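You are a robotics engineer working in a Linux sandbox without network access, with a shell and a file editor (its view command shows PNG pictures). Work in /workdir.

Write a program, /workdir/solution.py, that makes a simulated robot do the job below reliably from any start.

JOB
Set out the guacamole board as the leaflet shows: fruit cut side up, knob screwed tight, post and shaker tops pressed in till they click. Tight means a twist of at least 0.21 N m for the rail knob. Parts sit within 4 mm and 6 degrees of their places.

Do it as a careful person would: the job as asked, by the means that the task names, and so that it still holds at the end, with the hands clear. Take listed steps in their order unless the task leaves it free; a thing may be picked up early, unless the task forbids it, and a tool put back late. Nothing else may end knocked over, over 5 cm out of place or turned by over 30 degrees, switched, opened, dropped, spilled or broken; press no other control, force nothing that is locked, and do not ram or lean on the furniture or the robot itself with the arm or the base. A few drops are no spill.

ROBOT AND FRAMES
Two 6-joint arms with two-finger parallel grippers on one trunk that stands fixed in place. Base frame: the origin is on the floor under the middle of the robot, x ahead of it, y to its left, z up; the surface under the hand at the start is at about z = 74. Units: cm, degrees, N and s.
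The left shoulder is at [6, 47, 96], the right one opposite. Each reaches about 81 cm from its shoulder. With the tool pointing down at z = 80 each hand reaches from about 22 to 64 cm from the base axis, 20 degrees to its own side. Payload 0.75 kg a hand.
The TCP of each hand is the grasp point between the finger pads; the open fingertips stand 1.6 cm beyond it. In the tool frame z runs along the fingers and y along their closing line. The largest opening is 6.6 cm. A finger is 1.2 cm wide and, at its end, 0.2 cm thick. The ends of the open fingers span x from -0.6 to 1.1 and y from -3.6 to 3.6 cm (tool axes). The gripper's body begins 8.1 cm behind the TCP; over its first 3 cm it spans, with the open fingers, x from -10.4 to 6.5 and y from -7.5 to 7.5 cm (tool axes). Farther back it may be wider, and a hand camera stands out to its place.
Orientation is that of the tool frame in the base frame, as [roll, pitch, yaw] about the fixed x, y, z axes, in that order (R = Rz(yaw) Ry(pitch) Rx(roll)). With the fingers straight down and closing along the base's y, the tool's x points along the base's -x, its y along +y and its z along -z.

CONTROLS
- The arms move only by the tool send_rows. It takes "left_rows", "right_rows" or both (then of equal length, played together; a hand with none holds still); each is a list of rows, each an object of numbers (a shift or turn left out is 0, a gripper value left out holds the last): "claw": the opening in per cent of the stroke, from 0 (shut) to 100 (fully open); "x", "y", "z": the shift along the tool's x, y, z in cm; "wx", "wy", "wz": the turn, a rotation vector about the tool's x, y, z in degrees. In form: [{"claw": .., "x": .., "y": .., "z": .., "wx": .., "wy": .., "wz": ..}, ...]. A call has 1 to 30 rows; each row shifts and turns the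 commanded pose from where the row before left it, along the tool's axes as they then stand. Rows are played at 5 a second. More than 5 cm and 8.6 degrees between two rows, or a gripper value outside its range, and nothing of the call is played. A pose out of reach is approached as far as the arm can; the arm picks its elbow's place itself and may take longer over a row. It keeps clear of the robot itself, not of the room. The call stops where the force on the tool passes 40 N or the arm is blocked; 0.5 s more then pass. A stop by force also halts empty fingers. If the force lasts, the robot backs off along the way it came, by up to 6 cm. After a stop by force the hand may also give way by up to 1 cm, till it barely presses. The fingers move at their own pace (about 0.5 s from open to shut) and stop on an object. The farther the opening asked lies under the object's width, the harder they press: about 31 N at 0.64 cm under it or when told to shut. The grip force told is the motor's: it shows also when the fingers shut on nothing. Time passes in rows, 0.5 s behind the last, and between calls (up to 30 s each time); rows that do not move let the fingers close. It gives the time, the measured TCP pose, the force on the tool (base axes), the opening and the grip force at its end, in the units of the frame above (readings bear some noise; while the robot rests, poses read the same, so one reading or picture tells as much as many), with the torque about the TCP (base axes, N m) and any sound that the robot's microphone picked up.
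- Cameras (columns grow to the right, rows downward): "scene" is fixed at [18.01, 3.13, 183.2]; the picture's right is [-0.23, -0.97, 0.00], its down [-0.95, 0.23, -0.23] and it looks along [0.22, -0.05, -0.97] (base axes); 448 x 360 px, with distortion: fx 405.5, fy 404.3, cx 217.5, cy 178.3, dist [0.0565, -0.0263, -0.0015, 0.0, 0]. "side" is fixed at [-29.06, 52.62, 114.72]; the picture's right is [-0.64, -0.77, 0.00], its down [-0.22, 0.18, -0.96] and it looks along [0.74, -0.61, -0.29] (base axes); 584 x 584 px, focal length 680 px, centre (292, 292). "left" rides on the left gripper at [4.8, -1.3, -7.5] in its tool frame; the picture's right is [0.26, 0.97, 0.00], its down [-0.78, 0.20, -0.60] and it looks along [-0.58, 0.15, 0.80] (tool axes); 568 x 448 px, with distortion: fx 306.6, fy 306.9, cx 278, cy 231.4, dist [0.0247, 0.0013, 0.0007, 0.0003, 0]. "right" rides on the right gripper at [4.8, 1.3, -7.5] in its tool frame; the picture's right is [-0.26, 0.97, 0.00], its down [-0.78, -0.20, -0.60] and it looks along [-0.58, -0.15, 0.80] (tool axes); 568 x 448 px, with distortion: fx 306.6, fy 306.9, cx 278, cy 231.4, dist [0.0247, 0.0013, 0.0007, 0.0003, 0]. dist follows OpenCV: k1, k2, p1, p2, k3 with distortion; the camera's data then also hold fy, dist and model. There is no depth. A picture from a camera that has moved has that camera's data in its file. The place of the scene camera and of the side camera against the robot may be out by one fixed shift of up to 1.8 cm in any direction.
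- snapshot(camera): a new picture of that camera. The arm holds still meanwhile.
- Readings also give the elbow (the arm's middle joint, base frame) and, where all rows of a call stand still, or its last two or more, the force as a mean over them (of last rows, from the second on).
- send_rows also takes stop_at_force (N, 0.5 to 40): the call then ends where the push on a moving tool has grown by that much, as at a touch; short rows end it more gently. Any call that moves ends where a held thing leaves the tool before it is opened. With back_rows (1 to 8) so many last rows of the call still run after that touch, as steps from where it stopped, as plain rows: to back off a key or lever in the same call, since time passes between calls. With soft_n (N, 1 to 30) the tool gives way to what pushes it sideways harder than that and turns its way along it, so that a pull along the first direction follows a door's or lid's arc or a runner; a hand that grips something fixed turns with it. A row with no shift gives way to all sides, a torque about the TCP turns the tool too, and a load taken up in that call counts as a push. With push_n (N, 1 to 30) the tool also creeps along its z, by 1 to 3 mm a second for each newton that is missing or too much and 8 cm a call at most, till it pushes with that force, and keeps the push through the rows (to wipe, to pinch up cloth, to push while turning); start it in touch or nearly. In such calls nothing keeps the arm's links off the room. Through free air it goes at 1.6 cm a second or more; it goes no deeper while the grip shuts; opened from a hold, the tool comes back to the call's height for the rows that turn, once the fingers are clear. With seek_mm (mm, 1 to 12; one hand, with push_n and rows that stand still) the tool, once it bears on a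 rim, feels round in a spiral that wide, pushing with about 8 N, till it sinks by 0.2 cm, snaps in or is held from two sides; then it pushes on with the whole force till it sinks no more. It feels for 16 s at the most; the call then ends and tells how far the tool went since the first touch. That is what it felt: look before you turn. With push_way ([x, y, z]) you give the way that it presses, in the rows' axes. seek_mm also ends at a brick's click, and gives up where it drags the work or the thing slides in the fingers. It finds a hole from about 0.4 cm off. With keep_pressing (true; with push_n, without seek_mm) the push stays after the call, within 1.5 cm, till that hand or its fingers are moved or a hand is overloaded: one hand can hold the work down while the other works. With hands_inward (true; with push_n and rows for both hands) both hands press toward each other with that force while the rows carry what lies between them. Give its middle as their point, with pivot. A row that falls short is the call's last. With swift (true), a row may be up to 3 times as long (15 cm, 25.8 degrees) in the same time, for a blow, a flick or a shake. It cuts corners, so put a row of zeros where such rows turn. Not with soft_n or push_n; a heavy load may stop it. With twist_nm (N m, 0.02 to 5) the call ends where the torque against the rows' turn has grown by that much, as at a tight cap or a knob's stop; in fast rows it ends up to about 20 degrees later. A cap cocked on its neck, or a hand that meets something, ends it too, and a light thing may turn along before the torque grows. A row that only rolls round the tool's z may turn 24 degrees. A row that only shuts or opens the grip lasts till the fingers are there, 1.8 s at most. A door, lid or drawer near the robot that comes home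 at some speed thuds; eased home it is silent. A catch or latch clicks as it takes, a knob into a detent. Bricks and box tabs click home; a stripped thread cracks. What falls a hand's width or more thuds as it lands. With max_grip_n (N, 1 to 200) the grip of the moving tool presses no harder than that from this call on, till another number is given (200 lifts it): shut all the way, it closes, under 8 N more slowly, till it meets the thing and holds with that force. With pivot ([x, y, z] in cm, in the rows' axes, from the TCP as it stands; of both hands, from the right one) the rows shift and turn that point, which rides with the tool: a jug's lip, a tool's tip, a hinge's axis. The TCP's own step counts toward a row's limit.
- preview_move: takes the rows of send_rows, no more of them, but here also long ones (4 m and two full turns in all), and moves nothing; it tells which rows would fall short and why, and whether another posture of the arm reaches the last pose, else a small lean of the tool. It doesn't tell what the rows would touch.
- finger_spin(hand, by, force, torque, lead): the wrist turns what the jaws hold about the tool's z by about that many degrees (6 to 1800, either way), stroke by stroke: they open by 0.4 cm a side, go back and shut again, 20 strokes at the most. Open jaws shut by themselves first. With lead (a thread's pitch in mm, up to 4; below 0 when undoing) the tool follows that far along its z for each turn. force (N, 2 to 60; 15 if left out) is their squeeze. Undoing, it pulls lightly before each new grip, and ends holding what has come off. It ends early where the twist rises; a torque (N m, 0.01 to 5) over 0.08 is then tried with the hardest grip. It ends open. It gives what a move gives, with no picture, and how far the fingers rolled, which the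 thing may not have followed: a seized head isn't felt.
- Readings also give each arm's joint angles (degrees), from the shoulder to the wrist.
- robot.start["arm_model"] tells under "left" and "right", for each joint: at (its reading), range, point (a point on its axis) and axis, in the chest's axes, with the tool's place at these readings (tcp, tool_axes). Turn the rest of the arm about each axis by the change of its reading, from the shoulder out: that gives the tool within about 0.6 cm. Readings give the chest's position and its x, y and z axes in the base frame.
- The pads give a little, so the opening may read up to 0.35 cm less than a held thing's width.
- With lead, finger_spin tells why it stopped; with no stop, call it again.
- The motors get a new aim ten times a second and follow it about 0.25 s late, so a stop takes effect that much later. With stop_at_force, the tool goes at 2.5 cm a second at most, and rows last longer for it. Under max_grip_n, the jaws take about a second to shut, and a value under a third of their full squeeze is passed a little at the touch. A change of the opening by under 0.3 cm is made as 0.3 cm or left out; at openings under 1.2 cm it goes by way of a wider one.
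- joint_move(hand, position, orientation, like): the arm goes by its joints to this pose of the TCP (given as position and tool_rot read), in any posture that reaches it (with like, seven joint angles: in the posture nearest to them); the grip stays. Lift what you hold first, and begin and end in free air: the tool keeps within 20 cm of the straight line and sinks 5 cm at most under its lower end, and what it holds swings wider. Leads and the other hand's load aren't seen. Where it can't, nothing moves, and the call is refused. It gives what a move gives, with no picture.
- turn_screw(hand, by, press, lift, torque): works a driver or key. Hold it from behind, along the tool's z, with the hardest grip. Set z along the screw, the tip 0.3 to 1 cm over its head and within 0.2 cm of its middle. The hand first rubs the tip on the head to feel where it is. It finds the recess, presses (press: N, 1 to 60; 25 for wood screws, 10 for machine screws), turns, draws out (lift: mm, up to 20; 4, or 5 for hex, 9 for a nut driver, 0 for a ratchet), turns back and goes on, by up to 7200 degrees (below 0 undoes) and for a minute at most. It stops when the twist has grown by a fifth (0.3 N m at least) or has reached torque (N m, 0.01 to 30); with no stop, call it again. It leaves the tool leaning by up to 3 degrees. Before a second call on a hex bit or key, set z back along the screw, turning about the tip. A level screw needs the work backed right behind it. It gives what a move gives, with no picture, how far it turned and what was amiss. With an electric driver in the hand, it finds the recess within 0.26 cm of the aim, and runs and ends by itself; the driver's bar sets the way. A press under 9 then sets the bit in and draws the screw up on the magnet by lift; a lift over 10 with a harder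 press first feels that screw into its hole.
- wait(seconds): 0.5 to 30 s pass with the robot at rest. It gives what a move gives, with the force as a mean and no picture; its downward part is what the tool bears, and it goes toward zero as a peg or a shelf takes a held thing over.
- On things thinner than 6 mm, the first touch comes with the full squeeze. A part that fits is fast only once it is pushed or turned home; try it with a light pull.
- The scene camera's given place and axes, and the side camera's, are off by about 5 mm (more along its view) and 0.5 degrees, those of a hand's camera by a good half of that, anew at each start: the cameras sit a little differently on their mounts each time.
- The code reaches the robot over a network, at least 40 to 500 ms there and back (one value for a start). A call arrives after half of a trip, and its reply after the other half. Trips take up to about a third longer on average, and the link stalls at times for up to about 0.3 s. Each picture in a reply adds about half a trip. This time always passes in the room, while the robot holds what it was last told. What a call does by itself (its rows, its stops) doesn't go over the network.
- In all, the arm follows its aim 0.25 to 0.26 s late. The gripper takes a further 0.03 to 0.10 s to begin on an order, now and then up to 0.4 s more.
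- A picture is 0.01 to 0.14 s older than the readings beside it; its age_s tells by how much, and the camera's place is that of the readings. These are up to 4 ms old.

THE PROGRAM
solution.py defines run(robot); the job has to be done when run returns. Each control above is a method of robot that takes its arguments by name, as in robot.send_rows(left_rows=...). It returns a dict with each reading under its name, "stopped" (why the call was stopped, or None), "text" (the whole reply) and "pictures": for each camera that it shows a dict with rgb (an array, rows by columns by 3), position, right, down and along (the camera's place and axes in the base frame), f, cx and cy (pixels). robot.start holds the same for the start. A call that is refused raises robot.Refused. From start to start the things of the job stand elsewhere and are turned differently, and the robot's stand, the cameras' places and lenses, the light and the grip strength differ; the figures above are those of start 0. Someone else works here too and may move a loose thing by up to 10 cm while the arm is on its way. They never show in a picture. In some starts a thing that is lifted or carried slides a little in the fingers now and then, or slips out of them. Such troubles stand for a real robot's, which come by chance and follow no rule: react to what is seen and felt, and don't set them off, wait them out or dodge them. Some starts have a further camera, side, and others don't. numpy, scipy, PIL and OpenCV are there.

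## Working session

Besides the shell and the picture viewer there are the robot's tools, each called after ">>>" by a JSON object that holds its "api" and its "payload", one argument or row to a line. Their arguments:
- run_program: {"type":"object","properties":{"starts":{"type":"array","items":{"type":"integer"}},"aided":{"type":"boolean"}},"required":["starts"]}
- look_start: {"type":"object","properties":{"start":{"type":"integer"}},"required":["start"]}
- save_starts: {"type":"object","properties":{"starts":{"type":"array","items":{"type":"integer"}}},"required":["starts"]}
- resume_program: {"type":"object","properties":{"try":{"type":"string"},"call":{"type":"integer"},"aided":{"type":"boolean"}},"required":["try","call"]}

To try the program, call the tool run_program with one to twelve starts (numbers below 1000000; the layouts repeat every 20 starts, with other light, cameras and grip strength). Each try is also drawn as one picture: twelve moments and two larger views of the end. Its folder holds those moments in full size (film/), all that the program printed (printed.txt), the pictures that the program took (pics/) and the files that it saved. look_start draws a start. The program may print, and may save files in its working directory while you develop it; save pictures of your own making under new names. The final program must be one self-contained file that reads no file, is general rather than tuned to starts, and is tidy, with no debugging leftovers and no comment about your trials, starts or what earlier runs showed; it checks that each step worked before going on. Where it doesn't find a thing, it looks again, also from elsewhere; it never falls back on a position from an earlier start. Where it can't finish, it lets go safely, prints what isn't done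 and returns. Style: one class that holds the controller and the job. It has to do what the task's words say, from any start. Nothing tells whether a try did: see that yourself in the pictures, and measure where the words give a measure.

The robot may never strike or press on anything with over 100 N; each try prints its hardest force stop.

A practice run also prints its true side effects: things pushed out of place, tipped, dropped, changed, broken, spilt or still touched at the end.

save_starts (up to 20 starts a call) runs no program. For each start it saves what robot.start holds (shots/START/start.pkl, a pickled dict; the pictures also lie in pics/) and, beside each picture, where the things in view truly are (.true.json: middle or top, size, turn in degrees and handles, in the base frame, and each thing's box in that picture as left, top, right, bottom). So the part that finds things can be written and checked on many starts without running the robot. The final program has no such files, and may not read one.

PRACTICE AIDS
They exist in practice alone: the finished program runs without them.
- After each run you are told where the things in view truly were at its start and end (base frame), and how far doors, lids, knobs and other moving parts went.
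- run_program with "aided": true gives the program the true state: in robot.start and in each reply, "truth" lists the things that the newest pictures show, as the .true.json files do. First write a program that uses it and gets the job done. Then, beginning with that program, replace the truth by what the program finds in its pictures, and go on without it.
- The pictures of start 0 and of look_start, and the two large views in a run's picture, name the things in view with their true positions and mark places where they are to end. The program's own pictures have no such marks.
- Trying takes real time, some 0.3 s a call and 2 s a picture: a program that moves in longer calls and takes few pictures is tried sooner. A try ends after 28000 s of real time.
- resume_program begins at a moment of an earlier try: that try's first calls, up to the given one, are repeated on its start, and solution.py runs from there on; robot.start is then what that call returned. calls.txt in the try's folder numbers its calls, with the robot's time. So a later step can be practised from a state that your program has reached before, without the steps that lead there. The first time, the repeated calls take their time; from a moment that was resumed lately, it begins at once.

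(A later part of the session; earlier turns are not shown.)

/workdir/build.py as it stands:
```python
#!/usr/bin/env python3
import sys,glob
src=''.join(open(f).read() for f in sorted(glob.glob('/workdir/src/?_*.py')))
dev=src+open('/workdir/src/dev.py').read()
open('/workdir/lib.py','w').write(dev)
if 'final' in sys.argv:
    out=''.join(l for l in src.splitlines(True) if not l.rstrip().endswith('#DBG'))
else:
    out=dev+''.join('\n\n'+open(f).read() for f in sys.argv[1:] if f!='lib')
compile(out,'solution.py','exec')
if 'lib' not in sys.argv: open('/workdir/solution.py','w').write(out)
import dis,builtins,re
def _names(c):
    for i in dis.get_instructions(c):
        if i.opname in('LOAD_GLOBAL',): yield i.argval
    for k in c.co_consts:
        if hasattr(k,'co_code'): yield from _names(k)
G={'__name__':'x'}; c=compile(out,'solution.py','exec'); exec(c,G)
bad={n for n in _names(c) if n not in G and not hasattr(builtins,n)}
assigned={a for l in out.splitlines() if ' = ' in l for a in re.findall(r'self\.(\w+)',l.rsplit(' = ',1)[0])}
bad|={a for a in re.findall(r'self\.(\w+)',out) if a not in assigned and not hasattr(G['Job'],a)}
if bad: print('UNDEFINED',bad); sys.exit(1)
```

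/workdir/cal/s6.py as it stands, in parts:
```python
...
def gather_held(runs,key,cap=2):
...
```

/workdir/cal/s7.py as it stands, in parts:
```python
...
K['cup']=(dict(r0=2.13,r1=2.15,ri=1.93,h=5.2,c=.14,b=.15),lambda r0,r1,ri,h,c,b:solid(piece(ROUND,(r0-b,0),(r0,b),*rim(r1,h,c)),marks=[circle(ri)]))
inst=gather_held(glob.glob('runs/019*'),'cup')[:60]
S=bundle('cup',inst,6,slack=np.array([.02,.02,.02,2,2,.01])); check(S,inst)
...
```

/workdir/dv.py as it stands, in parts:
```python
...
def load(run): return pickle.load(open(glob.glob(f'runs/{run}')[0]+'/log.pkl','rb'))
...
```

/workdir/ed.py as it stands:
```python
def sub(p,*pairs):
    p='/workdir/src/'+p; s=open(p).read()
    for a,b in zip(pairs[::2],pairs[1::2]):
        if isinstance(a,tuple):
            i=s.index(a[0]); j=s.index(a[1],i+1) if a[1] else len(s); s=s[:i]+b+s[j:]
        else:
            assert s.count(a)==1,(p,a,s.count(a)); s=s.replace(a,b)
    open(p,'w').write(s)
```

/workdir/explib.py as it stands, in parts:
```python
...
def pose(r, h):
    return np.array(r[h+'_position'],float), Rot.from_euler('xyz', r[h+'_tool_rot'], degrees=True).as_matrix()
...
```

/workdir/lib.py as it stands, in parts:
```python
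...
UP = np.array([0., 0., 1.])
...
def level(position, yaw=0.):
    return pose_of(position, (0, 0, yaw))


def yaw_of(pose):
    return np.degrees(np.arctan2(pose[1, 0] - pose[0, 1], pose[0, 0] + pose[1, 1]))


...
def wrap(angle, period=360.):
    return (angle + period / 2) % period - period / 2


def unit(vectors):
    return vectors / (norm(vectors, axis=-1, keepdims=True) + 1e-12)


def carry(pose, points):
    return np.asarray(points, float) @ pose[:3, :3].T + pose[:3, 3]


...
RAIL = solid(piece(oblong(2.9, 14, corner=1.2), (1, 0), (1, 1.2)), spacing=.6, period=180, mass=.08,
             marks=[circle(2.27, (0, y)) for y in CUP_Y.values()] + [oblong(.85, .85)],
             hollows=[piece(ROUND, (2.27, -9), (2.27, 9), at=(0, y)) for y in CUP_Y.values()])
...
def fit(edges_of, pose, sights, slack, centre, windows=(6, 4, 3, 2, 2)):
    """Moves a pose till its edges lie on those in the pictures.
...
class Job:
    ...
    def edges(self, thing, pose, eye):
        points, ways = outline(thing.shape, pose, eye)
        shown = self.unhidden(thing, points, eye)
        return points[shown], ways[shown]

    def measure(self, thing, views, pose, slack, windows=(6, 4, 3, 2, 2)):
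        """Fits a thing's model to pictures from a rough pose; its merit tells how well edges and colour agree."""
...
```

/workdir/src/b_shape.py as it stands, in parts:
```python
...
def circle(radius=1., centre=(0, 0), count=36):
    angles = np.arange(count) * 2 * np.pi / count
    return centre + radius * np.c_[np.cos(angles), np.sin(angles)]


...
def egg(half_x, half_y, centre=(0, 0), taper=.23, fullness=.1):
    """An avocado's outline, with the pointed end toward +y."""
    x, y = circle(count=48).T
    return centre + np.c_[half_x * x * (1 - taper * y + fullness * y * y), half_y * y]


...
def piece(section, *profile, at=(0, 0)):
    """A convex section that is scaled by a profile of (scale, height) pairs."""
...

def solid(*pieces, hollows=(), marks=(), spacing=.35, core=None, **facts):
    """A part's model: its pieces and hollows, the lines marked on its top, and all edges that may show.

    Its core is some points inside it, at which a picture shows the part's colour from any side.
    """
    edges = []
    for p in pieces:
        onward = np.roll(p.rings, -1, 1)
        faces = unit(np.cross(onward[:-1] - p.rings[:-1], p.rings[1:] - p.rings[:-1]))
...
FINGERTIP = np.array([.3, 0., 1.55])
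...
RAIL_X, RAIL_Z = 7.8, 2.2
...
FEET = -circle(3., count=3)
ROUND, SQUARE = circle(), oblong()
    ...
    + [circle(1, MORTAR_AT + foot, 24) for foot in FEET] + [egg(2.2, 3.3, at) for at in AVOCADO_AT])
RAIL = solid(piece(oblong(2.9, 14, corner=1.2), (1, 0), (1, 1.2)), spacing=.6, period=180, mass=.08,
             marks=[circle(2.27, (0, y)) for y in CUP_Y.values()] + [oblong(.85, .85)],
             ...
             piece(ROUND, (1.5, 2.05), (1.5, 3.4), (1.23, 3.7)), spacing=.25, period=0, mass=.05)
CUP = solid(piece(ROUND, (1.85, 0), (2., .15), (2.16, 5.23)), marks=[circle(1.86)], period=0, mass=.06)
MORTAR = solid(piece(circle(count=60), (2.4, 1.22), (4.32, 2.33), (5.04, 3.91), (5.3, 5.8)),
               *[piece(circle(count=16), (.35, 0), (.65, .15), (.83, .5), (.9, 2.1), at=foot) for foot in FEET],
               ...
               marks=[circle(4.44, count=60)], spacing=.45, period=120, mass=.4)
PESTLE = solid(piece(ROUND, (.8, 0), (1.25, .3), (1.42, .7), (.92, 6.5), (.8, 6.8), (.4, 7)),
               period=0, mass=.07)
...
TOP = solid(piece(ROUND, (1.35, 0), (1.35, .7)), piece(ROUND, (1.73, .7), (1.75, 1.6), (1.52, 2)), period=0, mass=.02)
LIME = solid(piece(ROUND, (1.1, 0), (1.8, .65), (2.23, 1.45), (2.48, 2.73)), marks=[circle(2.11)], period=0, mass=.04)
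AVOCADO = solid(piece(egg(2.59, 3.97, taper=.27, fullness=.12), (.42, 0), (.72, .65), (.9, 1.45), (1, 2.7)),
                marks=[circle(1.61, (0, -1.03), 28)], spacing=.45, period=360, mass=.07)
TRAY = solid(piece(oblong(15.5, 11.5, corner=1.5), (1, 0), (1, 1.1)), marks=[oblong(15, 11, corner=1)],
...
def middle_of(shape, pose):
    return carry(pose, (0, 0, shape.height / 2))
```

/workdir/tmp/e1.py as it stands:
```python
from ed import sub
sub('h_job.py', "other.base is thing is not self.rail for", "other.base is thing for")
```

```bash
cd /workdir && cat > cal/e4.py <<'EOF'
import sys; sys.path.insert(0,'/workdir/cal')
from e1 import *
import re
for d in sorted(glob.glob('runs/'+sys.argv[1]),key=lambda d:int(d.split('start')[1])):
    T=open(d+'/out.txt').read(); marks=[(int(m[1]),m[2][:4]) for m in re.finditer(r'\[(\d+) .*CHECKPOINT (screw|onion|mortar|review)',T)]+[(int(m[1]),f'RAIL={wrap(float(m[2]),180):.1f}') for m in re.finditer(r'\[(\d+) .*RAIL .* (\S+?) *\]',T)]+[(int(m[1]),'F') for m in re.finditer(r'\[(\d+) .*turned 200',T)]
    last=None
    for e in load(d[5:])['views']:
        X={t['name']:t for t in e['truth'] or []}
        if e['call']>min(marks)[0] and all(n in X for n in('guacamole board','cup rail','rail post')) and X['cup rail']['tilt']<2:
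            b=X['guacamole board']['yaw']; s=f"{wrap(X['cup rail']['yaw']-b,90):.0f}/{wrap(X['rail post']['yaw']-b,90):.0f}"
            if s!=last: marks.append((e['call'],s))
            last=s
    print(d[5:],' '.join(s for _,s in sorted(marks))[:230])
EOF
./py cal/e4.py '019*'
```

```text
019_start0 scre -1/0 -4/-2 -5/-2 -4/-2 -4/-1 -5/-2 -4/-1 -5/-2 -4/-1 -5/-2 -3/-2 -4/-2 -3/-1 F F -1/1 RAIL=-0.9 onio -2/0 -2/-1 -3/-1 -2/0 -1/1 mort revi
019_start1 scre 1/0 0/-2 2/0 1/0 0/-1 1/0 -1/-1 0/0 0/-1 0/0 1/0 F 0/-1 F RAIL=-0.3 onio 1/0 mort revi scre 0/-1 F F RAIL=-0.8 scre RAIL=-0.7 revi scre F F -1/-2 RAIL=-0.9 revi
019_start2 scre 0/0 -2/-2 -2/-1 -3/-2 -2/-1 -1/0 -3/-2 -2/-1 -2/-2 -1/-2 -1/-1 -1/-2 0/-2 0/-1 -1/-2 -2/-2 0/0 -2/-2 -1/-2 0/-2 1/0 F 0/-2 F 1/-1 RAIL=1.0 onio 1/0 0/-2 1/-1 2/0 0/-2 2/1 2/0 1/-1 0/-2 2/0 mort 3/1 revi scre 0/-1 F 1/-1 F RAI
019_start4 scre 0/0 -2/-2 -1/-1 -2/-1 -1/-1 -2/-1 -1/-1 -2/-1 -1/-1 -2/-2 -1/-1 -2/-2 -1/-1 0/0 F -2/-2 F -1/0 RAIL=-0.5 onio -2/-1 -3/-2 -2/-2 -2/-1 -1/-1 -1/0 -1/-1 mort -2/-1 revi scre -1/-1 F -2/-1 F RAIL=-2.2 revi -2/-2 -1/-1 -2/-2 -1/0
019_start5 scre 1/0 -1/-1 -2/-1 -3/-1 -3/-2 -4/-2 -3/-1 -4/-2 -4/-1 -1/2 F -4/-1 F RAIL=-4.4 onio -3/-1 -2/0 -1/1 -2/0 -4/-1 -3/0 -2/1 -3/0 -2/1 -3/0 -4/-2 -3/0 -5/-2 -3/0 -2/1 -1/2 -4/-1 -1/1 -2/1 -2/0 -2/1 mort revi scre F F -2/0 RAIL=-3.7
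019_start7 scre 0/0 0/-1 0/0 -2/-2 -1/-2 -1/-1 -1/-2 0/-1 0/-2 1/-2 0/-2 1/-2 1/-1 0/-2 1/-2 2/-1 1/-2 2/-1 F 1/-1 F 2/-1 RAIL=1.2 onio 3/0 4/1 4/2 2/0 3/0 2/0 3/0 1/-2 2/0 2/-1 1/-2 2/0 mort 3/0 revi scre 4/2 F 2/0 F 1/-1 RAIL=0.6 scre 1/-2
019_start9 scre 0/0 -3/-2 -4/-2 -3/-2 -4/-2 -2/0 F -3/-1 F -1/1 RAIL=-2.1 onio -2/0 -3/-1 -2/0 -3/-1 -4/-2 -3/-1 -3/0 -3/-1 0/2 -4/-1 -3/-1 -4/-1 -3/-1 -4/-2 -3/-1 -2/0 -3/-1 -3/0 -4/-2 -3/-1 -4/-2 -3/-1 -2/0 mort revi
019_start11 scre 0/0 -2/-2 -1/-2 -2/-2 -2/-1 -2/-2 -1/-1 F -2/-2 F RAIL=-2.2 onio -1/-1 -1/0 -1/-1 -1/0 0/0 -1/0 -1/-1 0/0 -1/-1 -1/0 1/1 -1/-1 0/0 -1/0 mort 0/0 revi scre -2/-2 F F RAIL=-2.5 scre F F RAIL=-2.4 mort revi scre RAIL=-2.2 scre 1
019_start12 scre 0/0 1/0 -1/-1 -2/-2 -3/-2 -2/-2 -3/-2 -4/-2 -3/-2 -2/-2 -2/-1 0/0 F -2/-1 F -2/-2 RAIL=-2.8 onio -2/-1 -3/-2 -2/-1 -1/0 -1/-1 mort revi scre RAIL=-0.6 scre 1/2 F -1/-1 F -2/-2 RAIL=-2.9 revi scre -2/-1 F F RAIL=-2.4 scre F -2
019_start14 scre 0/-1 -1/-2 0/-2 -1/-2 0/-1 -1/-2 0/-1 0/-2 1/-1 0/-1 0/-2 1/-1 0/-2 F 1/-1 F RAIL=1.2 onio 2/0 3/0 2/0 3/0 1/-2 1/-1 2/0 3/0 3/1 1/-1 2/0 2/-1 2/0 4/2 3/1 2/0 3/1 mort 2/0 3/1 1/-1 2/-1 revi scre 2/0 F 2/-1 F 1/-1 RAIL=0.6 sc
```

```bash
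cd /workdir && cat runs/01[5-9]*/out.txt | grep -o "'heard': [^}]*" | sed "s/, 'row.*//; s/, 'hard.*//" | sort | uniq -c; cat > tmp/e1.py <<'EOF'
from ed import sub
sub('b_shape.py', """def solid(*pieces""", '''def lip(radius, height, rounding=.14):
    """The end of a profile with a rounded upper edge."""
    return (radius - rounding, height - rounding) + circle(rounding, count=12)[:4]


def solid(*pieces''',
"piece(ROUND, (1.85, 0), (2., .15), (2.16, 5.23)), marks=[circle(1.86)]", "piece(ROUND, (2., 0), (2.17, .17), *lip(2.17, 5.2)), marks=[circle(1.95)]",
("MORTAR = solid", "PESTLE = "), """MORTAR = solid(piece(circle(count=60), (2.38, 1.26), (4.26, 2.33), (5.02, 3.91), (5.35, 5.66), (5.21, 5.88)),
               *[piece(circle(count=16), (.63, 0), (.8, .25), (.8, 1.1), (.8, 2.1), at=foot) for foot in FEET],
               marks=[circle(4.42, count=60)], spacing=.45, period=120, mass=.4)
""", "(2.23, 1.45), (2.48, 2.73)), marks=[circle(2.11)], period=0, mass=.04)", "(2.23, 1.45), *lip(2.47, 2.78)), marks=[circle(2.08)],\n             period=0, mass=.04)",
"egg(2.59, 3.97, taper", "egg(2.52, 3.88, taper", "circle(1.61, (0, -1.03), 28)", "circle(1.58, (0, -1), 28)",
"(1, 1.2)), spacing=.6", "(1, 1.2)), spacing=.5")
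EOF
./py tmp/e1.py; ./build.py lib; cat > cal/e5.py <<'EOF'
# cup - hole error with the rail measured in the same view
import sys; sys.path.insert(0,'/workdir/cal')
from s6 import *
inst=gather_held(glob.glob('runs/019*'),'cup')[:60]; R={}
for P,v,j,t,n in inst:
    e=v.e; rail=j.things[3]; tool=v.pose@inv(e['mount']); c=carry(tool,FINGERTIP); B=e['board']
    p=level(middle_of(CUP,t.pose)-2.6*UP)
    for _ in range(2): p=fit(lambda p,e:j.edges(t,p,e),p,[(v,v.free)],[.2,.2,.2,3,3,2],c,(12,9,6,4,3,2,2)).pose
    t.pose=p; X={x['name']:x for x in e['truth']}
    if 'cup rail' not in X: continue
    tr=level(X['cup rail']['centre'],wrap(X['cup rail']['yaw']+90,180)); true=carry(inv(tr),X[t.name]['centre'])
    a=unit((middle_of(CUP,p)-v.pose[:3,3])*(1,1,0)); A=np.c_[a,np.cross(UP,a),UP]
    def off(rp):
        rp=rp@level((0,0,.6),180*(abs(yaw_of(rp))>90)); return (tr[:3,:3]@(carry(inv(rp),middle_of(CUP,p))-true))@A
    R.setdefault('old',[]).append(np.r_[off(rail.pose),0])
    home=B@level((RAIL_X,0,RAIL_Z),wrap(yaw_of(inv(B)@rail.pose),180))
    for name,slack in (('yaw',[.005,.005,.005,.01,.01,2]),('xy',[.03,.03,.005,.01,.01,2]),('xyz',[.03,.03,.03,.01,.01,2]),('all',[.1,.1,.1,.5,.5,2])):
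        f=max((j.measure(rail,[v],home@level((0,0,0),y),slack,(12,9,6,4,3,2,2)) for y in (0,-2,2)),key=lambda f:f.quality); R.setdefault(name,[]).append(np.r_[off(f.pose),f.quality])
for k,X in R.items(): X=np.array(X); print(k,len(X),'mean',X.mean(0),'sd',X.std(0),'90%',np.percentile(abs(X),90,axis=0),'max',abs(X).max(0),X[:,3].min())
EOF
(ulimit -v 3000000; time timeout 400 ./py cal/e5.py)
```

```text
     85 'heard': 'pop'
      1 'heard': 'pop', 'stopped in row 12 (right hand)': 'the torque grew by the amount asked; the commanded pose is now the measured one'
      1 'heard': 'pop', 'stopped in row 2 (right hand)': 'it sank and bears again, or is held from two sides; the commanded pose is now the measured one'
      2 'heard': 'pop', 'stopped in row 2 (right hand)': 'the torque grew by the amount asked; the commanded pose is now the measured one'
     12 'heard': 'pop', 'stopped in row 3 (right hand)': 'the torque grew by the amount asked; the commanded pose is now the measured one'
      2 'heard': 'pop', 'stopped in row 4 (right hand)': 'the torque grew by the amount asked; the commanded pose is now the measured one'
      1 'heard': 'pop', 'stopped in row 5 (right hand)': 'the torque grew by the amount asked; the commanded pose is now the measured one'
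      1 'heard': 'pop', 'stopped in row 6 (right hand)': 'the held thing left the tool; the commanded pose is now the measured one'
      3 'heard': 'pop', 'stopped in row 7 (right hand)': 'the torque grew by the amount asked; the commanded pose is now the measured one'
      1 'heard': 'pop', 'stopped in row 8 (right hand)': 'the torque grew by the amount asked; the commanded pose is now the measured one'
    144 'heard': 'snap'
      9 'heard': 'snap', 'stopped in row 2 (right hand)': 'it sank and bears again, or is held from two sides; the commanded pose is now the measured one'
old 57 mean [-0.01 -0.01  0.12  0.  ] sd [0.13 0.1  0.11 0.  ] 90% [0.19 0.17 0.21 0.  ] max [0.46 0.41 0.58 0.  ] 0.0
yaw 57 mean [-0.01 -0.02  0.11  0.82] sd [0.12 0.08 0.11 0.1 ] 90% [0.19 0.12 0.22 0.91] max [0.42 0.38 0.56 0.93] 0.4274619133613927
xy 57 mean [-0.01 -0.01  0.11  0.86] sd [0.13 0.08 0.11 0.09] 90% [0.19 0.11 0.22 0.92] max [0.42 0.37 0.56 0.94] 0.42741504038228834
xyz 57 mean [-0.01 -0.01  0.1   0.87] sd [0.12 0.08 0.1  0.09] 90% [0.19 0.11 0.19 0.92] max [0.41 0.38 0.52 0.95] 0.4505704309388162
all 57 mean [-0.   -0.01  0.1   0.88] sd [0.13 0.06 0.09 0.07] 90% [0.19 0.11 0.2  0.94] max [0.41 0.13 0.46 0.95] 0.5382612591387341
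real	0m44.668s
user	0m43.803s
sys	0m0.639s
```

```bash
cd /workdir && wc -l src/*.py && cat src/a_geo.py src/b_shape.py
```

```text
  136 src/a_geo.py
  252 src/b_shape.py
  139 src/c_vis.py
  393 src/d_ctl.py
   98 src/dev.py
  289 src/e_see.py
   87 src/f_plan.py
  143 src/g_hand.py
  205 src/h_job.py
 1742 total
"""Sets out the guacamole board as its leaflet shows.

Every part has a small solid model whose outline is fitted to the pictures. The board's own
markings tell where the hands truly are, and the fingers' edges where their cameras sit.
Lengths are in cm, angles in degrees, poses are 4 x 4 matrices in the base frame.
"""
import re
from contextlib import suppress
from itertools import product
from types import SimpleNamespace

import cv2
import numpy as np
from numpy.linalg import inv, norm
from scipy.spatial.transform import Rotation

Record = type('Record', (SimpleNamespace,), {'__eq__': object.__eq__, '__hash__': object.__hash__})

UP = np.array([0., 0., 1.])
SHOULDER = {'left': np.array([6., 47., 96.]), 'right': np.array([6., -47., 96.])}
UPPER_ARM, FOREARM, HAND = 30.594, 30., 20.
STROKE = 6.6


# ---------------------------------------------------------------- poses and arm kinematics

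def rot(vector):
    return cv2.Rodrigues(np.radians(np.asarray(vector, float)))[0]


def rotvec(matrix):
    return Rotation.from_matrix(matrix[:3, :3]).as_rotvec(degrees=True)


def pose_of(position=(0, 0, 0), turn=(0, 0, 0)):
    """A pose from a position and a rotation (vector or matrix)."""
    pose = np.eye(4)
    pose[:3, :3] = turn[:3, :3] if np.ndim(turn) == 2 else rot(turn)
    pose[:3, 3] = position
    return pose


def level(position, yaw=0.):
    return pose_of(position, (0, 0, yaw))


def yaw_of(pose):
    return np.degrees(np.arctan2(pose[1, 0] - pose[0, 1], pose[0, 0] + pose[1, 1]))


def tilt_of(pose):
    return np.degrees(np.arccos(np.clip(pose[2, 2], -1, 1)))


def levelled(pose):
    """The pose set upright if it nearly is."""
    return level(pose[:3, 3] + (pose[:3, 2] - UP) * 2, yaw_of(pose)) if tilt_of(pose) < 12 else pose


def wrap(angle, period=360.):
    return (angle + period / 2) % period - period / 2


def unit(vectors):
    return vectors / (norm(vectors, axis=-1, keepdims=True) + 1e-12)


def carry(pose, points):
    return np.asarray(points, float) @ pose[:3, :3].T + pose[:3, 3]


def shifted(pose, shift):
    return pose_of(pose[:3, 3] + shift, pose)


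def twist(change, centre=np.zeros(3)):
    """The motion that turns by change[3:] about centre and shifts by change[:3]."""
    turn = rot(change[3:])
    return pose_of(centre - turn @ centre + change[:3], turn)


def difference(goal, pose):
    return np.r_[goal[:3, 3] - pose[:3, 3], rotvec(goal[:3, :3] @ pose[:3, :3].T)]


def tool_pose(position, yaw=0., lean=0., roll=0.):
    """The tool pointing down and leaning forward along yaw, then rolled about its own z."""
    return pose_of(position, rot((0, 0, yaw)) @ rot((0, 180 - lean, 0)) @ rot((0, 0, roll)))


def bearing(side, position):
    away = position[:2] - SHOULDER[side][:2]
    return np.degrees(np.arctan2(away[1], away[0]))


def joints_of(side, poses):
    """Waist, shoulder, elbow bend, forearm roll, wrist bend and hand roll for one or many tool poses."""
    x, y, z = np.moveaxis(poses[..., :3, 3] - HAND * poses[..., :3, 2] - SHOULDER[side], -1, 0)
    waist = np.arctan2(y, x)
    bend = np.arccos(np.clip((x**2 + y**2 + z**2 - UPPER_ARM**2 - FOREARM**2) / (2 * UPPER_ARM * FOREARM), -1, 1))
    rise = np.arctan2(z, np.hypot(x, y)) + np.arctan2(FOREARM * np.sin(bend), UPPER_ARM + FOREARM * np.cos(bend))
    forearm = Rotation.from_euler('ZY', np.c_[waist.ravel(), (bend - rise + np.pi / 2).ravel()]).inv().as_matrix()
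    hand = np.moveaxis(forearm.reshape(waist.shape + (3, 3)) @ poses[..., :3, :3], (-2, -1), (0, 1))
    return np.degrees(np.stack([waist, -rise, bend, np.arctan2(hand[1, 2], hand[0, 2]),
                                np.arccos(np.clip(hand[2, 2], -1, 1)), np.arctan2(hand[2, 1], -hand[2, 0])], -1))


def chain(side, joints):
    """The tool pose, and each joint's axis and place."""
    pose, axes, places = pose_of(SHOULDER[side]), [], []
    for angle, axis, length in zip(joints, (2, 1, 1, 0, 1, 0), (0, UPPER_ARM, FOREARM, 0, HAND, 0)):
        axes.append(pose[:3, axis])
        places.append(pose[:3, 3])
        turn = rot(np.eye(3)[axis] * angle)
        pose = pose @ pose_of(turn[:, 0] * length, turn)
    return pose @ pose_of(turn=(0, 90, 0)), np.array(axes), np.array(places)


def joint_torques(side, joints, force):
    """What a force at the TCP asks of each joint (N m)."""
    pose, axes, places = chain(side, joints)
    return (np.cross(pose[:3, 3] - places, force) * axes).sum(1) / 100


def weight_torques(side, joints, load):
    """What the arm's weight and a load (kg) ask of each joint (N m)."""
    pose, axes, places = chain(side, joints)
    lumps = ((2, places[1:3].mean(0), .8), (3, places[2:4].mean(0), .75),
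             (6, carry(pose, (-1, 0, -11)), .9), (6, pose[:3, 3], load))
    torques = np.zeros(6)
    for count, place, mass in lumps:
        lever = place - places[:count]
        torques[:count] += .098 * mass * (lever[:, 0] * axes[:count, 1] - lever[:, 1] * axes[:count, 0])
    return torques


# ---------------------------------------------------------------- shapes of the parts

def circle(radius=1., centre=(0, 0), count=36):
    angles = np.arange(count) * 2 * np.pi / count
    return centre + radius * np.c_[np.cos(angles), np.sin(angles)]


def oblong(half_x=1., half_y=1., centre=(0, 0), corner=0.):
    angles = np.radians(np.linspace(0, 90, 7) if corner else [45])
    return centre + np.vstack([
        np.multiply(signs, (half_x - corner, half_y - corner))
        + corner * np.c_[np.cos(angles + k * np.pi / 2), np.sin(angles + k * np.pi / 2)]
        for k, signs in enumerate(((1, 1), (-1, 1), (-1, -1), (1, -1)))])


def egg(half_x, half_y, centre=(0, 0), taper=.23, fullness=.1):
    """An avocado's outline, with the pointed end toward +y."""
    x, y = circle(count=48).T
    return centre + np.c_[half_x * x * (1 - taper * y + fullness * y * y), half_y * y]


def spread(starts, ends, spacing):
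    """Points spread evenly along segments, with each one's direction and segment number."""
    counts = np.maximum(1, np.round(norm(ends - starts, axis=1) / spacing)).astype(int)
    which = np.repeat(np.arange(len(starts)), counts)
    share = np.concatenate([(np.arange(n) + .5) / n for n in counts])[:, None]
    return starts[which] + share * (ends - starts)[which], unit(ends - starts)[which], which


def piece(section, *profile, at=(0, 0)):
    """A convex section that is scaled by a profile of (scale, height) pairs."""
    scales, heights = np.array(profile, float).T
    sides = unit(np.roll(section, -1, 0) - section) @ np.array([[0, -1], [1, 0]])
    rings = np.array([np.c_[at + s * section, np.full(len(section), z)] for s, z in profile])
    return Record(at=np.array(at), scales=scales, heights=heights, rings=rings, sides=sides,
                  extents=(sides * section).sum(1), round=np.ptp(norm(section, axis=1)) < 1e-6 and len(section) > 8)


def lip(radius, height, rounding=.14):
    """The end of a profile with a rounded upper edge."""
    return (radius - rounding, height - rounding) + circle(rounding, count=12)[:4]


def solid(*pieces, hollows=(), marks=(), spacing=.35, core=None, **facts):
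    """A part's model: its pieces and hollows, the lines marked on its top, and all edges that may show.

    Its core is some points inside it, at which a picture shows the part's colour from any side.
    """
    edges = []
    for p in pieces:
        onward = np.roll(p.rings, -1, 1)
        faces = unit(np.cross(onward[:-1] - p.rings[:-1], p.rings[1:] - p.rings[:-1]))
        lid = np.broadcast_to(UP, faces[:1].shape)
        stack = np.concatenate([-lid, faces, lid])
        for group in ((p.rings, onward, stack[:-1], stack[1:]),
                      (p.rings[:-1], p.rings[1:], faces, np.roll(faces, 1, 1))):
            starts, ends, one, other = (g.reshape(-1, 3) for g in group)
            points, ways, which = spread(starts, ends, spacing)
            edges.append(np.stack([points, ways, one[which], other[which]]))
    height = max(p.heights[-1] for p in pieces)
    for mark in marks:
        ring = np.c_[mark, np.full(len(mark), height)]
        points, ways, _ = spread(ring, np.roll(ring, -1, 0), min(spacing, .45))
        edges.append(np.stack([points, ways, UP + 0 * ways, UP + 0 * ways]))
    points, ways, one, other = np.concatenate(edges, 1)
    corners = np.vstack([p.rings[:, ::1 + len(p.sides) // 18].reshape(-1, 3) for p in pieces])
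    if core is None:
        core = .6 * corners[::1 + len(corners) // 17] + .24 * height * UP
    return Record(pieces=pieces, hollows=hollows, points=points, ways=ways, one=one, other=other,
                  height=height, corners=corners, core=core,
                  sharp=((one * other).sum(1) < .8) | (one[:, 2] * other[:, 2] == 1),
                  radius=norm(corners[:, :2], axis=1).max(), **facts)


def piece_distance(p, points):
    flat, z = points[..., :2] - p.at, points[..., 2]
    scale = np.interp(z, p.heights, p.scales)
    if p.round:
        aside = np.hypot(flat[..., 0], flat[..., 1]) - scale
    else:
        aside = (flat @ p.sides.T - scale[..., None] * p.extents).max(-1)
    above = np.maximum(z - p.heights[-1], p.heights[0] - z)
    return np.hypot(np.maximum(aside, 0), np.maximum(above, 0)) + np.minimum(np.maximum(aside, above), 0)


def distance(shape, points):
    """How far points (in the part's frame) lie outside the part; below zero inside."""
    outside = np.min([piece_distance(p, points) for p in shape.pieces], 0)
    return np.max([outside] + [-piece_distance(p, points) for p in shape.hollows], 0)


def outline(shape, pose, eye):
    """Points and directions of the edges that show from the eye."""
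    sight = unit(carry(inv(pose), eye) - shape.points)
    one, other = (sight * shape.one).sum(1) > 0, (sight * shape.other).sum(1) > 0
    shown = np.flatnonzero((one != other) | (shape.sharp & one))
    if len(shape.pieces) > 1:
        rays = shape.points[shown, None] + sight[shown, None] * np.geomspace(.08, 5, 14)[:, None]
        shown = shown[distance(shape, rays).min(1) > -.02]
    ways = np.where(shape.sharp[shown, None], shape.ways[shown],
                    unit(np.cross(shape.one[shown] + shape.other[shown], sight[shown])))
    return carry(pose, shape.points[shown]), ways @ pose[:3, :3].T


def holds(width, point, leans=range(-150, 151, 5), yaws=(0,), depth=.7, cant=0., cost=0.):
    """Ways to pinch a part at a point that lies some depth behind the fingertips, as tool poses in its frame."""
    return [Record(width=width, cost=cost,
                   pose=level(point, yaw) @ pose_of(turn=(cant, 0, 0)) @ tool_pose((0, 0, 0), 0, lean)
                   @ pose_of(depth * UP - FINGERTIP)) for lean in leans for yaw in yaws]


FINGERTIP = np.array([.3, 0., 1.55])
TABLE, TRAY_FLOOR, THICKNESS = 74., .5, 2.35
RAIL_X, RAIL_Z = 7.8, 2.2
CUP_Y = {'onion cup': 10.9, 'tomato cup': 4.7, 'cilantro cup': -4.7, 'chili cup': -10.9}
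POT_AT = {'salt pot': (-2.2, -10.), 'pepper pot': (-2.2, -15.)}
LIME_AT = ((-8.2, -8.8), (-8.2, -14.8))
AVOCADO_AT = ((-.8, 11.25), (-8., 11.25))
PESTLE_AT, MORTAR_AT = (1.6, -6.4), (-4.2, 0.)
FLAT_SPOTS = ((1.5, -1.5), (1.5, 1.5), (1.5, 4.8), (-8.8, 4.3), (-8.6, -3.8), (-4.8, 6.3))
FEET = -circle(3., count=3)
ROUND, SQUARE = circle(), oblong()

BOARD = solid(
    piece(oblong(11.48, 18, corner=1.6), (1, -2.2), (1, 0)), spacing=1.,
    marks=[circle(2.3, (RAIL_X, y)) for y in CUP_Y.values()] + [oblong(.55, 2.6, (4.1, y)) for y in CUP_Y.values()]
    + [oblong(.83, .83, (RAIL_X, 0)), circle(1.47, PESTLE_AT, 28)]
    + [circle(1.77, at) for at in POT_AT.values()] + [circle(2.16, at) for at in LIME_AT]
    + [circle(1, MORTAR_AT + foot, 24) for foot in FEET] + [egg(2.2, 3.3, at) for at in AVOCADO_AT])
RAIL = solid(piece(oblong(2.9, 14, corner=1.2), (1, 0), (1, 1.2)), spacing=.5, period=180, mass=.08,
             marks=[circle(2.27, (0, y)) for y in CUP_Y.values()] + [oblong(.85, .85)],
             hollows=[piece(ROUND, (2.27, -9), (2.27, 9), at=(0, y)) for y in CUP_Y.values()])
POST = solid(piece(SQUARE, (.7, 0), (.8, .1), (.8, 1)), piece(SQUARE, (1.21, 1), (1.21, 3.2)),
             piece(SQUARE, (.8, 3.2), (.8, 4.2), (.65, 4.37)),
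             piece(circle(count=16), (.39, 4.37), (.39, 5.62), (.3, 5.72)),
             core=np.c_[circle(.12, count=8), (4.8, 5.4) * 4], spacing=.25, period=90, mass=.02)
KNOB = solid(piece(ROUND, (1.26, 0), (1.26, .3), (.7, .6)), piece(ROUND, (.7, .6), (.7, 2.05)),
             piece(ROUND, (1.5, 2.05), (1.5, 3.4), (1.23, 3.7)), spacing=.25, period=0, mass=.05)
CUP = solid(piece(ROUND, (2., 0), (2.17, .17), *lip(2.17, 5.2)), marks=[circle(1.95)], period=0, mass=.06)
MORTAR = solid(piece(circle(count=60), (2.38, 1.26), (4.26, 2.33), (5.02, 3.91), (5.35, 5.66), (5.21, 5.88)),
               *[piece(circle(count=16), (.63, 0), (.8, .25), (.8, 1.1), (.8, 2.1), at=foot) for foot in FEET],
               marks=[circle(4.42, count=60)], spacing=.45, period=120, mass=.4)
PESTLE = solid(piece(ROUND, (.8, 0), (1.25, .3), (1.42, .7), (.92, 6.5), (.8, 6.8), (.4, 7)),
               period=0, mass=.07)
POT = solid(piece(ROUND, (1.58, 0), (1.68, .1), (1.71, 4.2)), marks=[circle(1.42)], period=0, mass=.04)
TOP = solid(piece(ROUND, (1.35, 0), (1.35, .7)), piece(ROUND, (1.73, .7), (1.75, 1.6), (1.52, 2)), period=0, mass=.02)
LIME = solid(piece(ROUND, (1.1, 0), (1.8, .65), (2.23, 1.45), *lip(2.47, 2.78)), marks=[circle(2.08)],
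             period=0, mass=.04)
AVOCADO = solid(piece(egg(2.52, 3.88, taper=.27, fullness=.12), (.42, 0), (.72, .65), (.9, 1.45), (1, 2.7)),
                marks=[circle(1.58, (0, -1), 28)], spacing=.45, period=360, mass=.07)
TRAY = solid(piece(oblong(15.5, 11.5, corner=1.5), (1, 0), (1, 1.1)), marks=[oblong(15, 11, corner=1)],
             hollows=[piece(oblong(14.9, 10.9), (1, TRAY_FLOOR), (1, 30))], spacing=1.2, period=180)
LEAFLET = solid(piece(oblong(.15, 21.1), (1, 0), (1, 29.8)), spacing=1.5, period=360)

# How each part may be held, and with how many newtons.
HOLDS = {
    RAIL: (31, holds(5.1, (0, 0, .95), range(0, 41, 5), depth=.4) + holds(5.8, (0, 0, .95), range(0, 46, 5), (90,), .4)
           + [hold for y in (7.84, -7.84) for hold in holds(1.9, (0, y, .95), range(0, 61, 5), depth=.4, cost=2)]),
    POST: (31, holds(2.4, (0, 0, 2.5)) + holds(.75, (0, 0, 5.3), range(-120, 121, 10), range(0, 90, 15), .5, cost=4)),
    KNOB: (31, holds(2.9, (0, 0, 3.))),
    CUP: (31, holds(4.3, (0, 0, 4.65))),
    MORTAR: (31, [hold for turn in range(10, 61, 10) for side in (1, -1)      # with one foot in the camera's view
                  for hold in holds(1.1, rot((0, 0, turn * side)) @ (0, 4.65 * side, 5), range(25, 46, 5),
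                                    (turn * side,), 1.4, -14 * side)]),
    PESTLE: (31, holds(2., (0, 0, 5.6), depth=1.)),
    POT: (31, holds(3.3, (0, 0, 3.4), depth=1.)),
    TOP: (31, holds(3.45, (0, 0, 1.6), depth=.6)),
    LIME: (4, holds(5., (0, 0, 2.6), depth=1.2)),
    AVOCADO: (4, holds(5.2, (0, -.8, 2.6), yaws=(90, -90), depth=1.3))}

# Cuts through a finger: z, least and most x, and its inner and outer y from the fingertip's face.
FINGER = np.array([[1.55, -.16, .82, 0, .26], [-2, -1.43, 1.54, .36, 1.78], [-3, -1.8, 1.75, .46, 2.25],
                   [-4.4, -2.3, 2., .6, 3.5], [-6, -2.8, 2.3, .75, 3.6]])
CAMERA_MOUNT = {'left': pose_of((4.82, -1.27, -7.5), (-31.13, -24., 72.4)),
                'right': pose_of((4.82, 1.27, -7.5), (-25.66, -33.4, 100.78))}


def grasps_of(shape):
    """A part's holds from all sides that look alike: tables of tool poses in its frame, of widths and of costs."""
    sides = [level((0, 0, 0), yaw) for yaw in range(0, 360, shape.period or 10)]
    return [np.array([[value(hold, side) for side in sides] for hold in HOLDS[shape][1]])
            for value in (lambda hold, side: side @ hold.pose, lambda hold, _: hold.width, lambda hold, _: hold.cost)]


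def finger_cuts(width):
    """The corners of both fingers' cuts in the tool frame: finger, cut, corner, xyz."""
    return np.array([[[(x, sign * (width / 2 + y), z) for x in xs for y in ys]
                      for z, xs, ys in ((c[0], c[1:3], c[3:]) for c in FINGER)] for sign in (1, -1)])


def hand_points(width):
    """Points all over the hand in the tool frame, fingers first."""
    cuts = finger_cuts(width)
    fingers = spread(cuts[:, :-1].reshape(-1, 3), cuts[:, 1:].reshape(-1, 3), .8)[0]
    return np.vstack([cuts[:, 0].reshape(-1, 3), fingers, grid((-3.2, 3.2), span(7.6, 1.9), (-7.7, -11)),
                      grid((-10.8, -7, 6.9), span(3.2, 1.6), (-7.7, -11)), grid((5.2,), span(2.6, 1.3), (-6.3,)),
                      grid((-4, 4), (-4, 0, 4), (-15, -19, -23))])


def finger_edges(width):
    lines = np.array([[(.811, .014, 1.54), (-.153, .014, 1.54)], [(-.153, .014, 1.54), (-2.136, .561, -4)],
                      [(.811, .252, 1.54), (1.538, 1.773, -2)]]) + (0, width / 2, 0)
    lines = np.vstack([lines, lines * (1, -1, 1)])
    return spread(lines[:, 0], lines[:, 1], .15)[:2]


# The things on the table, each with its lightness and two hues.
THINGS = (('leaflet', LEAFLET, None), ('tray', TRAY, None), ('tray', TRAY, None), ('rail', RAIL, None),
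          ('mortar', MORTAR, (-.42, .04, .04)), ('onion cup', CUP, (-.05, .33, 0)),
          ('tomato cup', CUP, (-.36, .85, .53)), ('cilantro cup', CUP, (-.42, -.3, .35)),
          ('lime', LIME, (.39, -.06, .42)), ('lime', LIME, (.39, -.06, .42)),
          ('avocado', AVOCADO, (.16, .04, .5)), ('avocado', AVOCADO, (.16, .04, .5)),
          ('chili cup', CUP, (-.28, .36, .95)), ('knob', KNOB, (.15, .25, .72)),
          ('pestle', PESTLE, (-.54, .06, .08)), ('pepper pot', POT, (-.6, .1, .13)),
          ('salt pot', POT, (.47, .05, .06)), ('shaker top', TOP, (.3, .04, .05)),
          ('shaker top', TOP, (.3, .04, .05)), ('post', POST, (-.05, .3, .74)))

# The leaflet's steps: the part, what it builds on, its place on the board, and how far above that it meets a rim.
STEPS = (('post', None, (RAIL_X, 0, -1), [1]),
         ('rail', 'post', (RAIL_X, 0, RAIL_Z), [2.5, 1.15]),
         ('knob', 'rail', (RAIL_X, 0, 4.15), [.4]),
         *[(name, 'knob', (RAIL_X, y, 0), [RAIL_Z + RAIL.height]) for name, y in CUP_Y.items()],
         ('mortar', None, (*MORTAR_AT, -1), [.9]),
         ('pestle', None, (*PESTLE_AT, -1), [.9]),
         *[(name, None, (*at, -1), [1]) for name, at in POT_AT.items()],
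         *[('shaker top', name, (*at, 2.5), [.7]) for name, at in POT_AT.items()],
         *[('lime', None, (*at, -1), [.1]) for at in LIME_AT],
         *[('avocado', None, (*at, -1), [.1]) for at in AVOCADO_AT])


def stances(shape, fallen=False):
    """The ways a thing may stand, or lie, on a surface at the origin."""
    if shape in (LEAFLET, TRAY):
        return [level((0, 0, 0), yaw) @ pose_of(turn=(0, 30 * (shape is LEAFLET), 0)) for yaw in span(15, 2.5)]
    if shape is RAIL:
        return [level((0, 0, 0), yaw) for yaw in span(90, 3) if (abs(yaw) > 15) == fallen]
    if not fallen:
        return [level((0, 0, 0), yaw) for yaw in np.arange(0, shape.period or 1, 15)]
    if shape.height < 1.5 * shape.radius:
        return [pose @ pose_of(shape.height * UP, (0, 180, 0)) for pose in stances(shape)]
    lying = [pose_of(turn=(0, 90, 0)) @ level(-shape.core.mean(0) * UP, roll)
             for roll in np.arange(0, shape.period or 1, 45)]
    return [level((0, 0, -lowest(shape, pose)), yaw) @ pose for pose in lying for yaw in range(0, 360, 20)]


def lowest(shape, pose):
    return carry(pose, shape.corners)[:, 2].min()


def middle_of(shape, pose):
    return carry(pose, (0, 0, shape.height / 2))
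```

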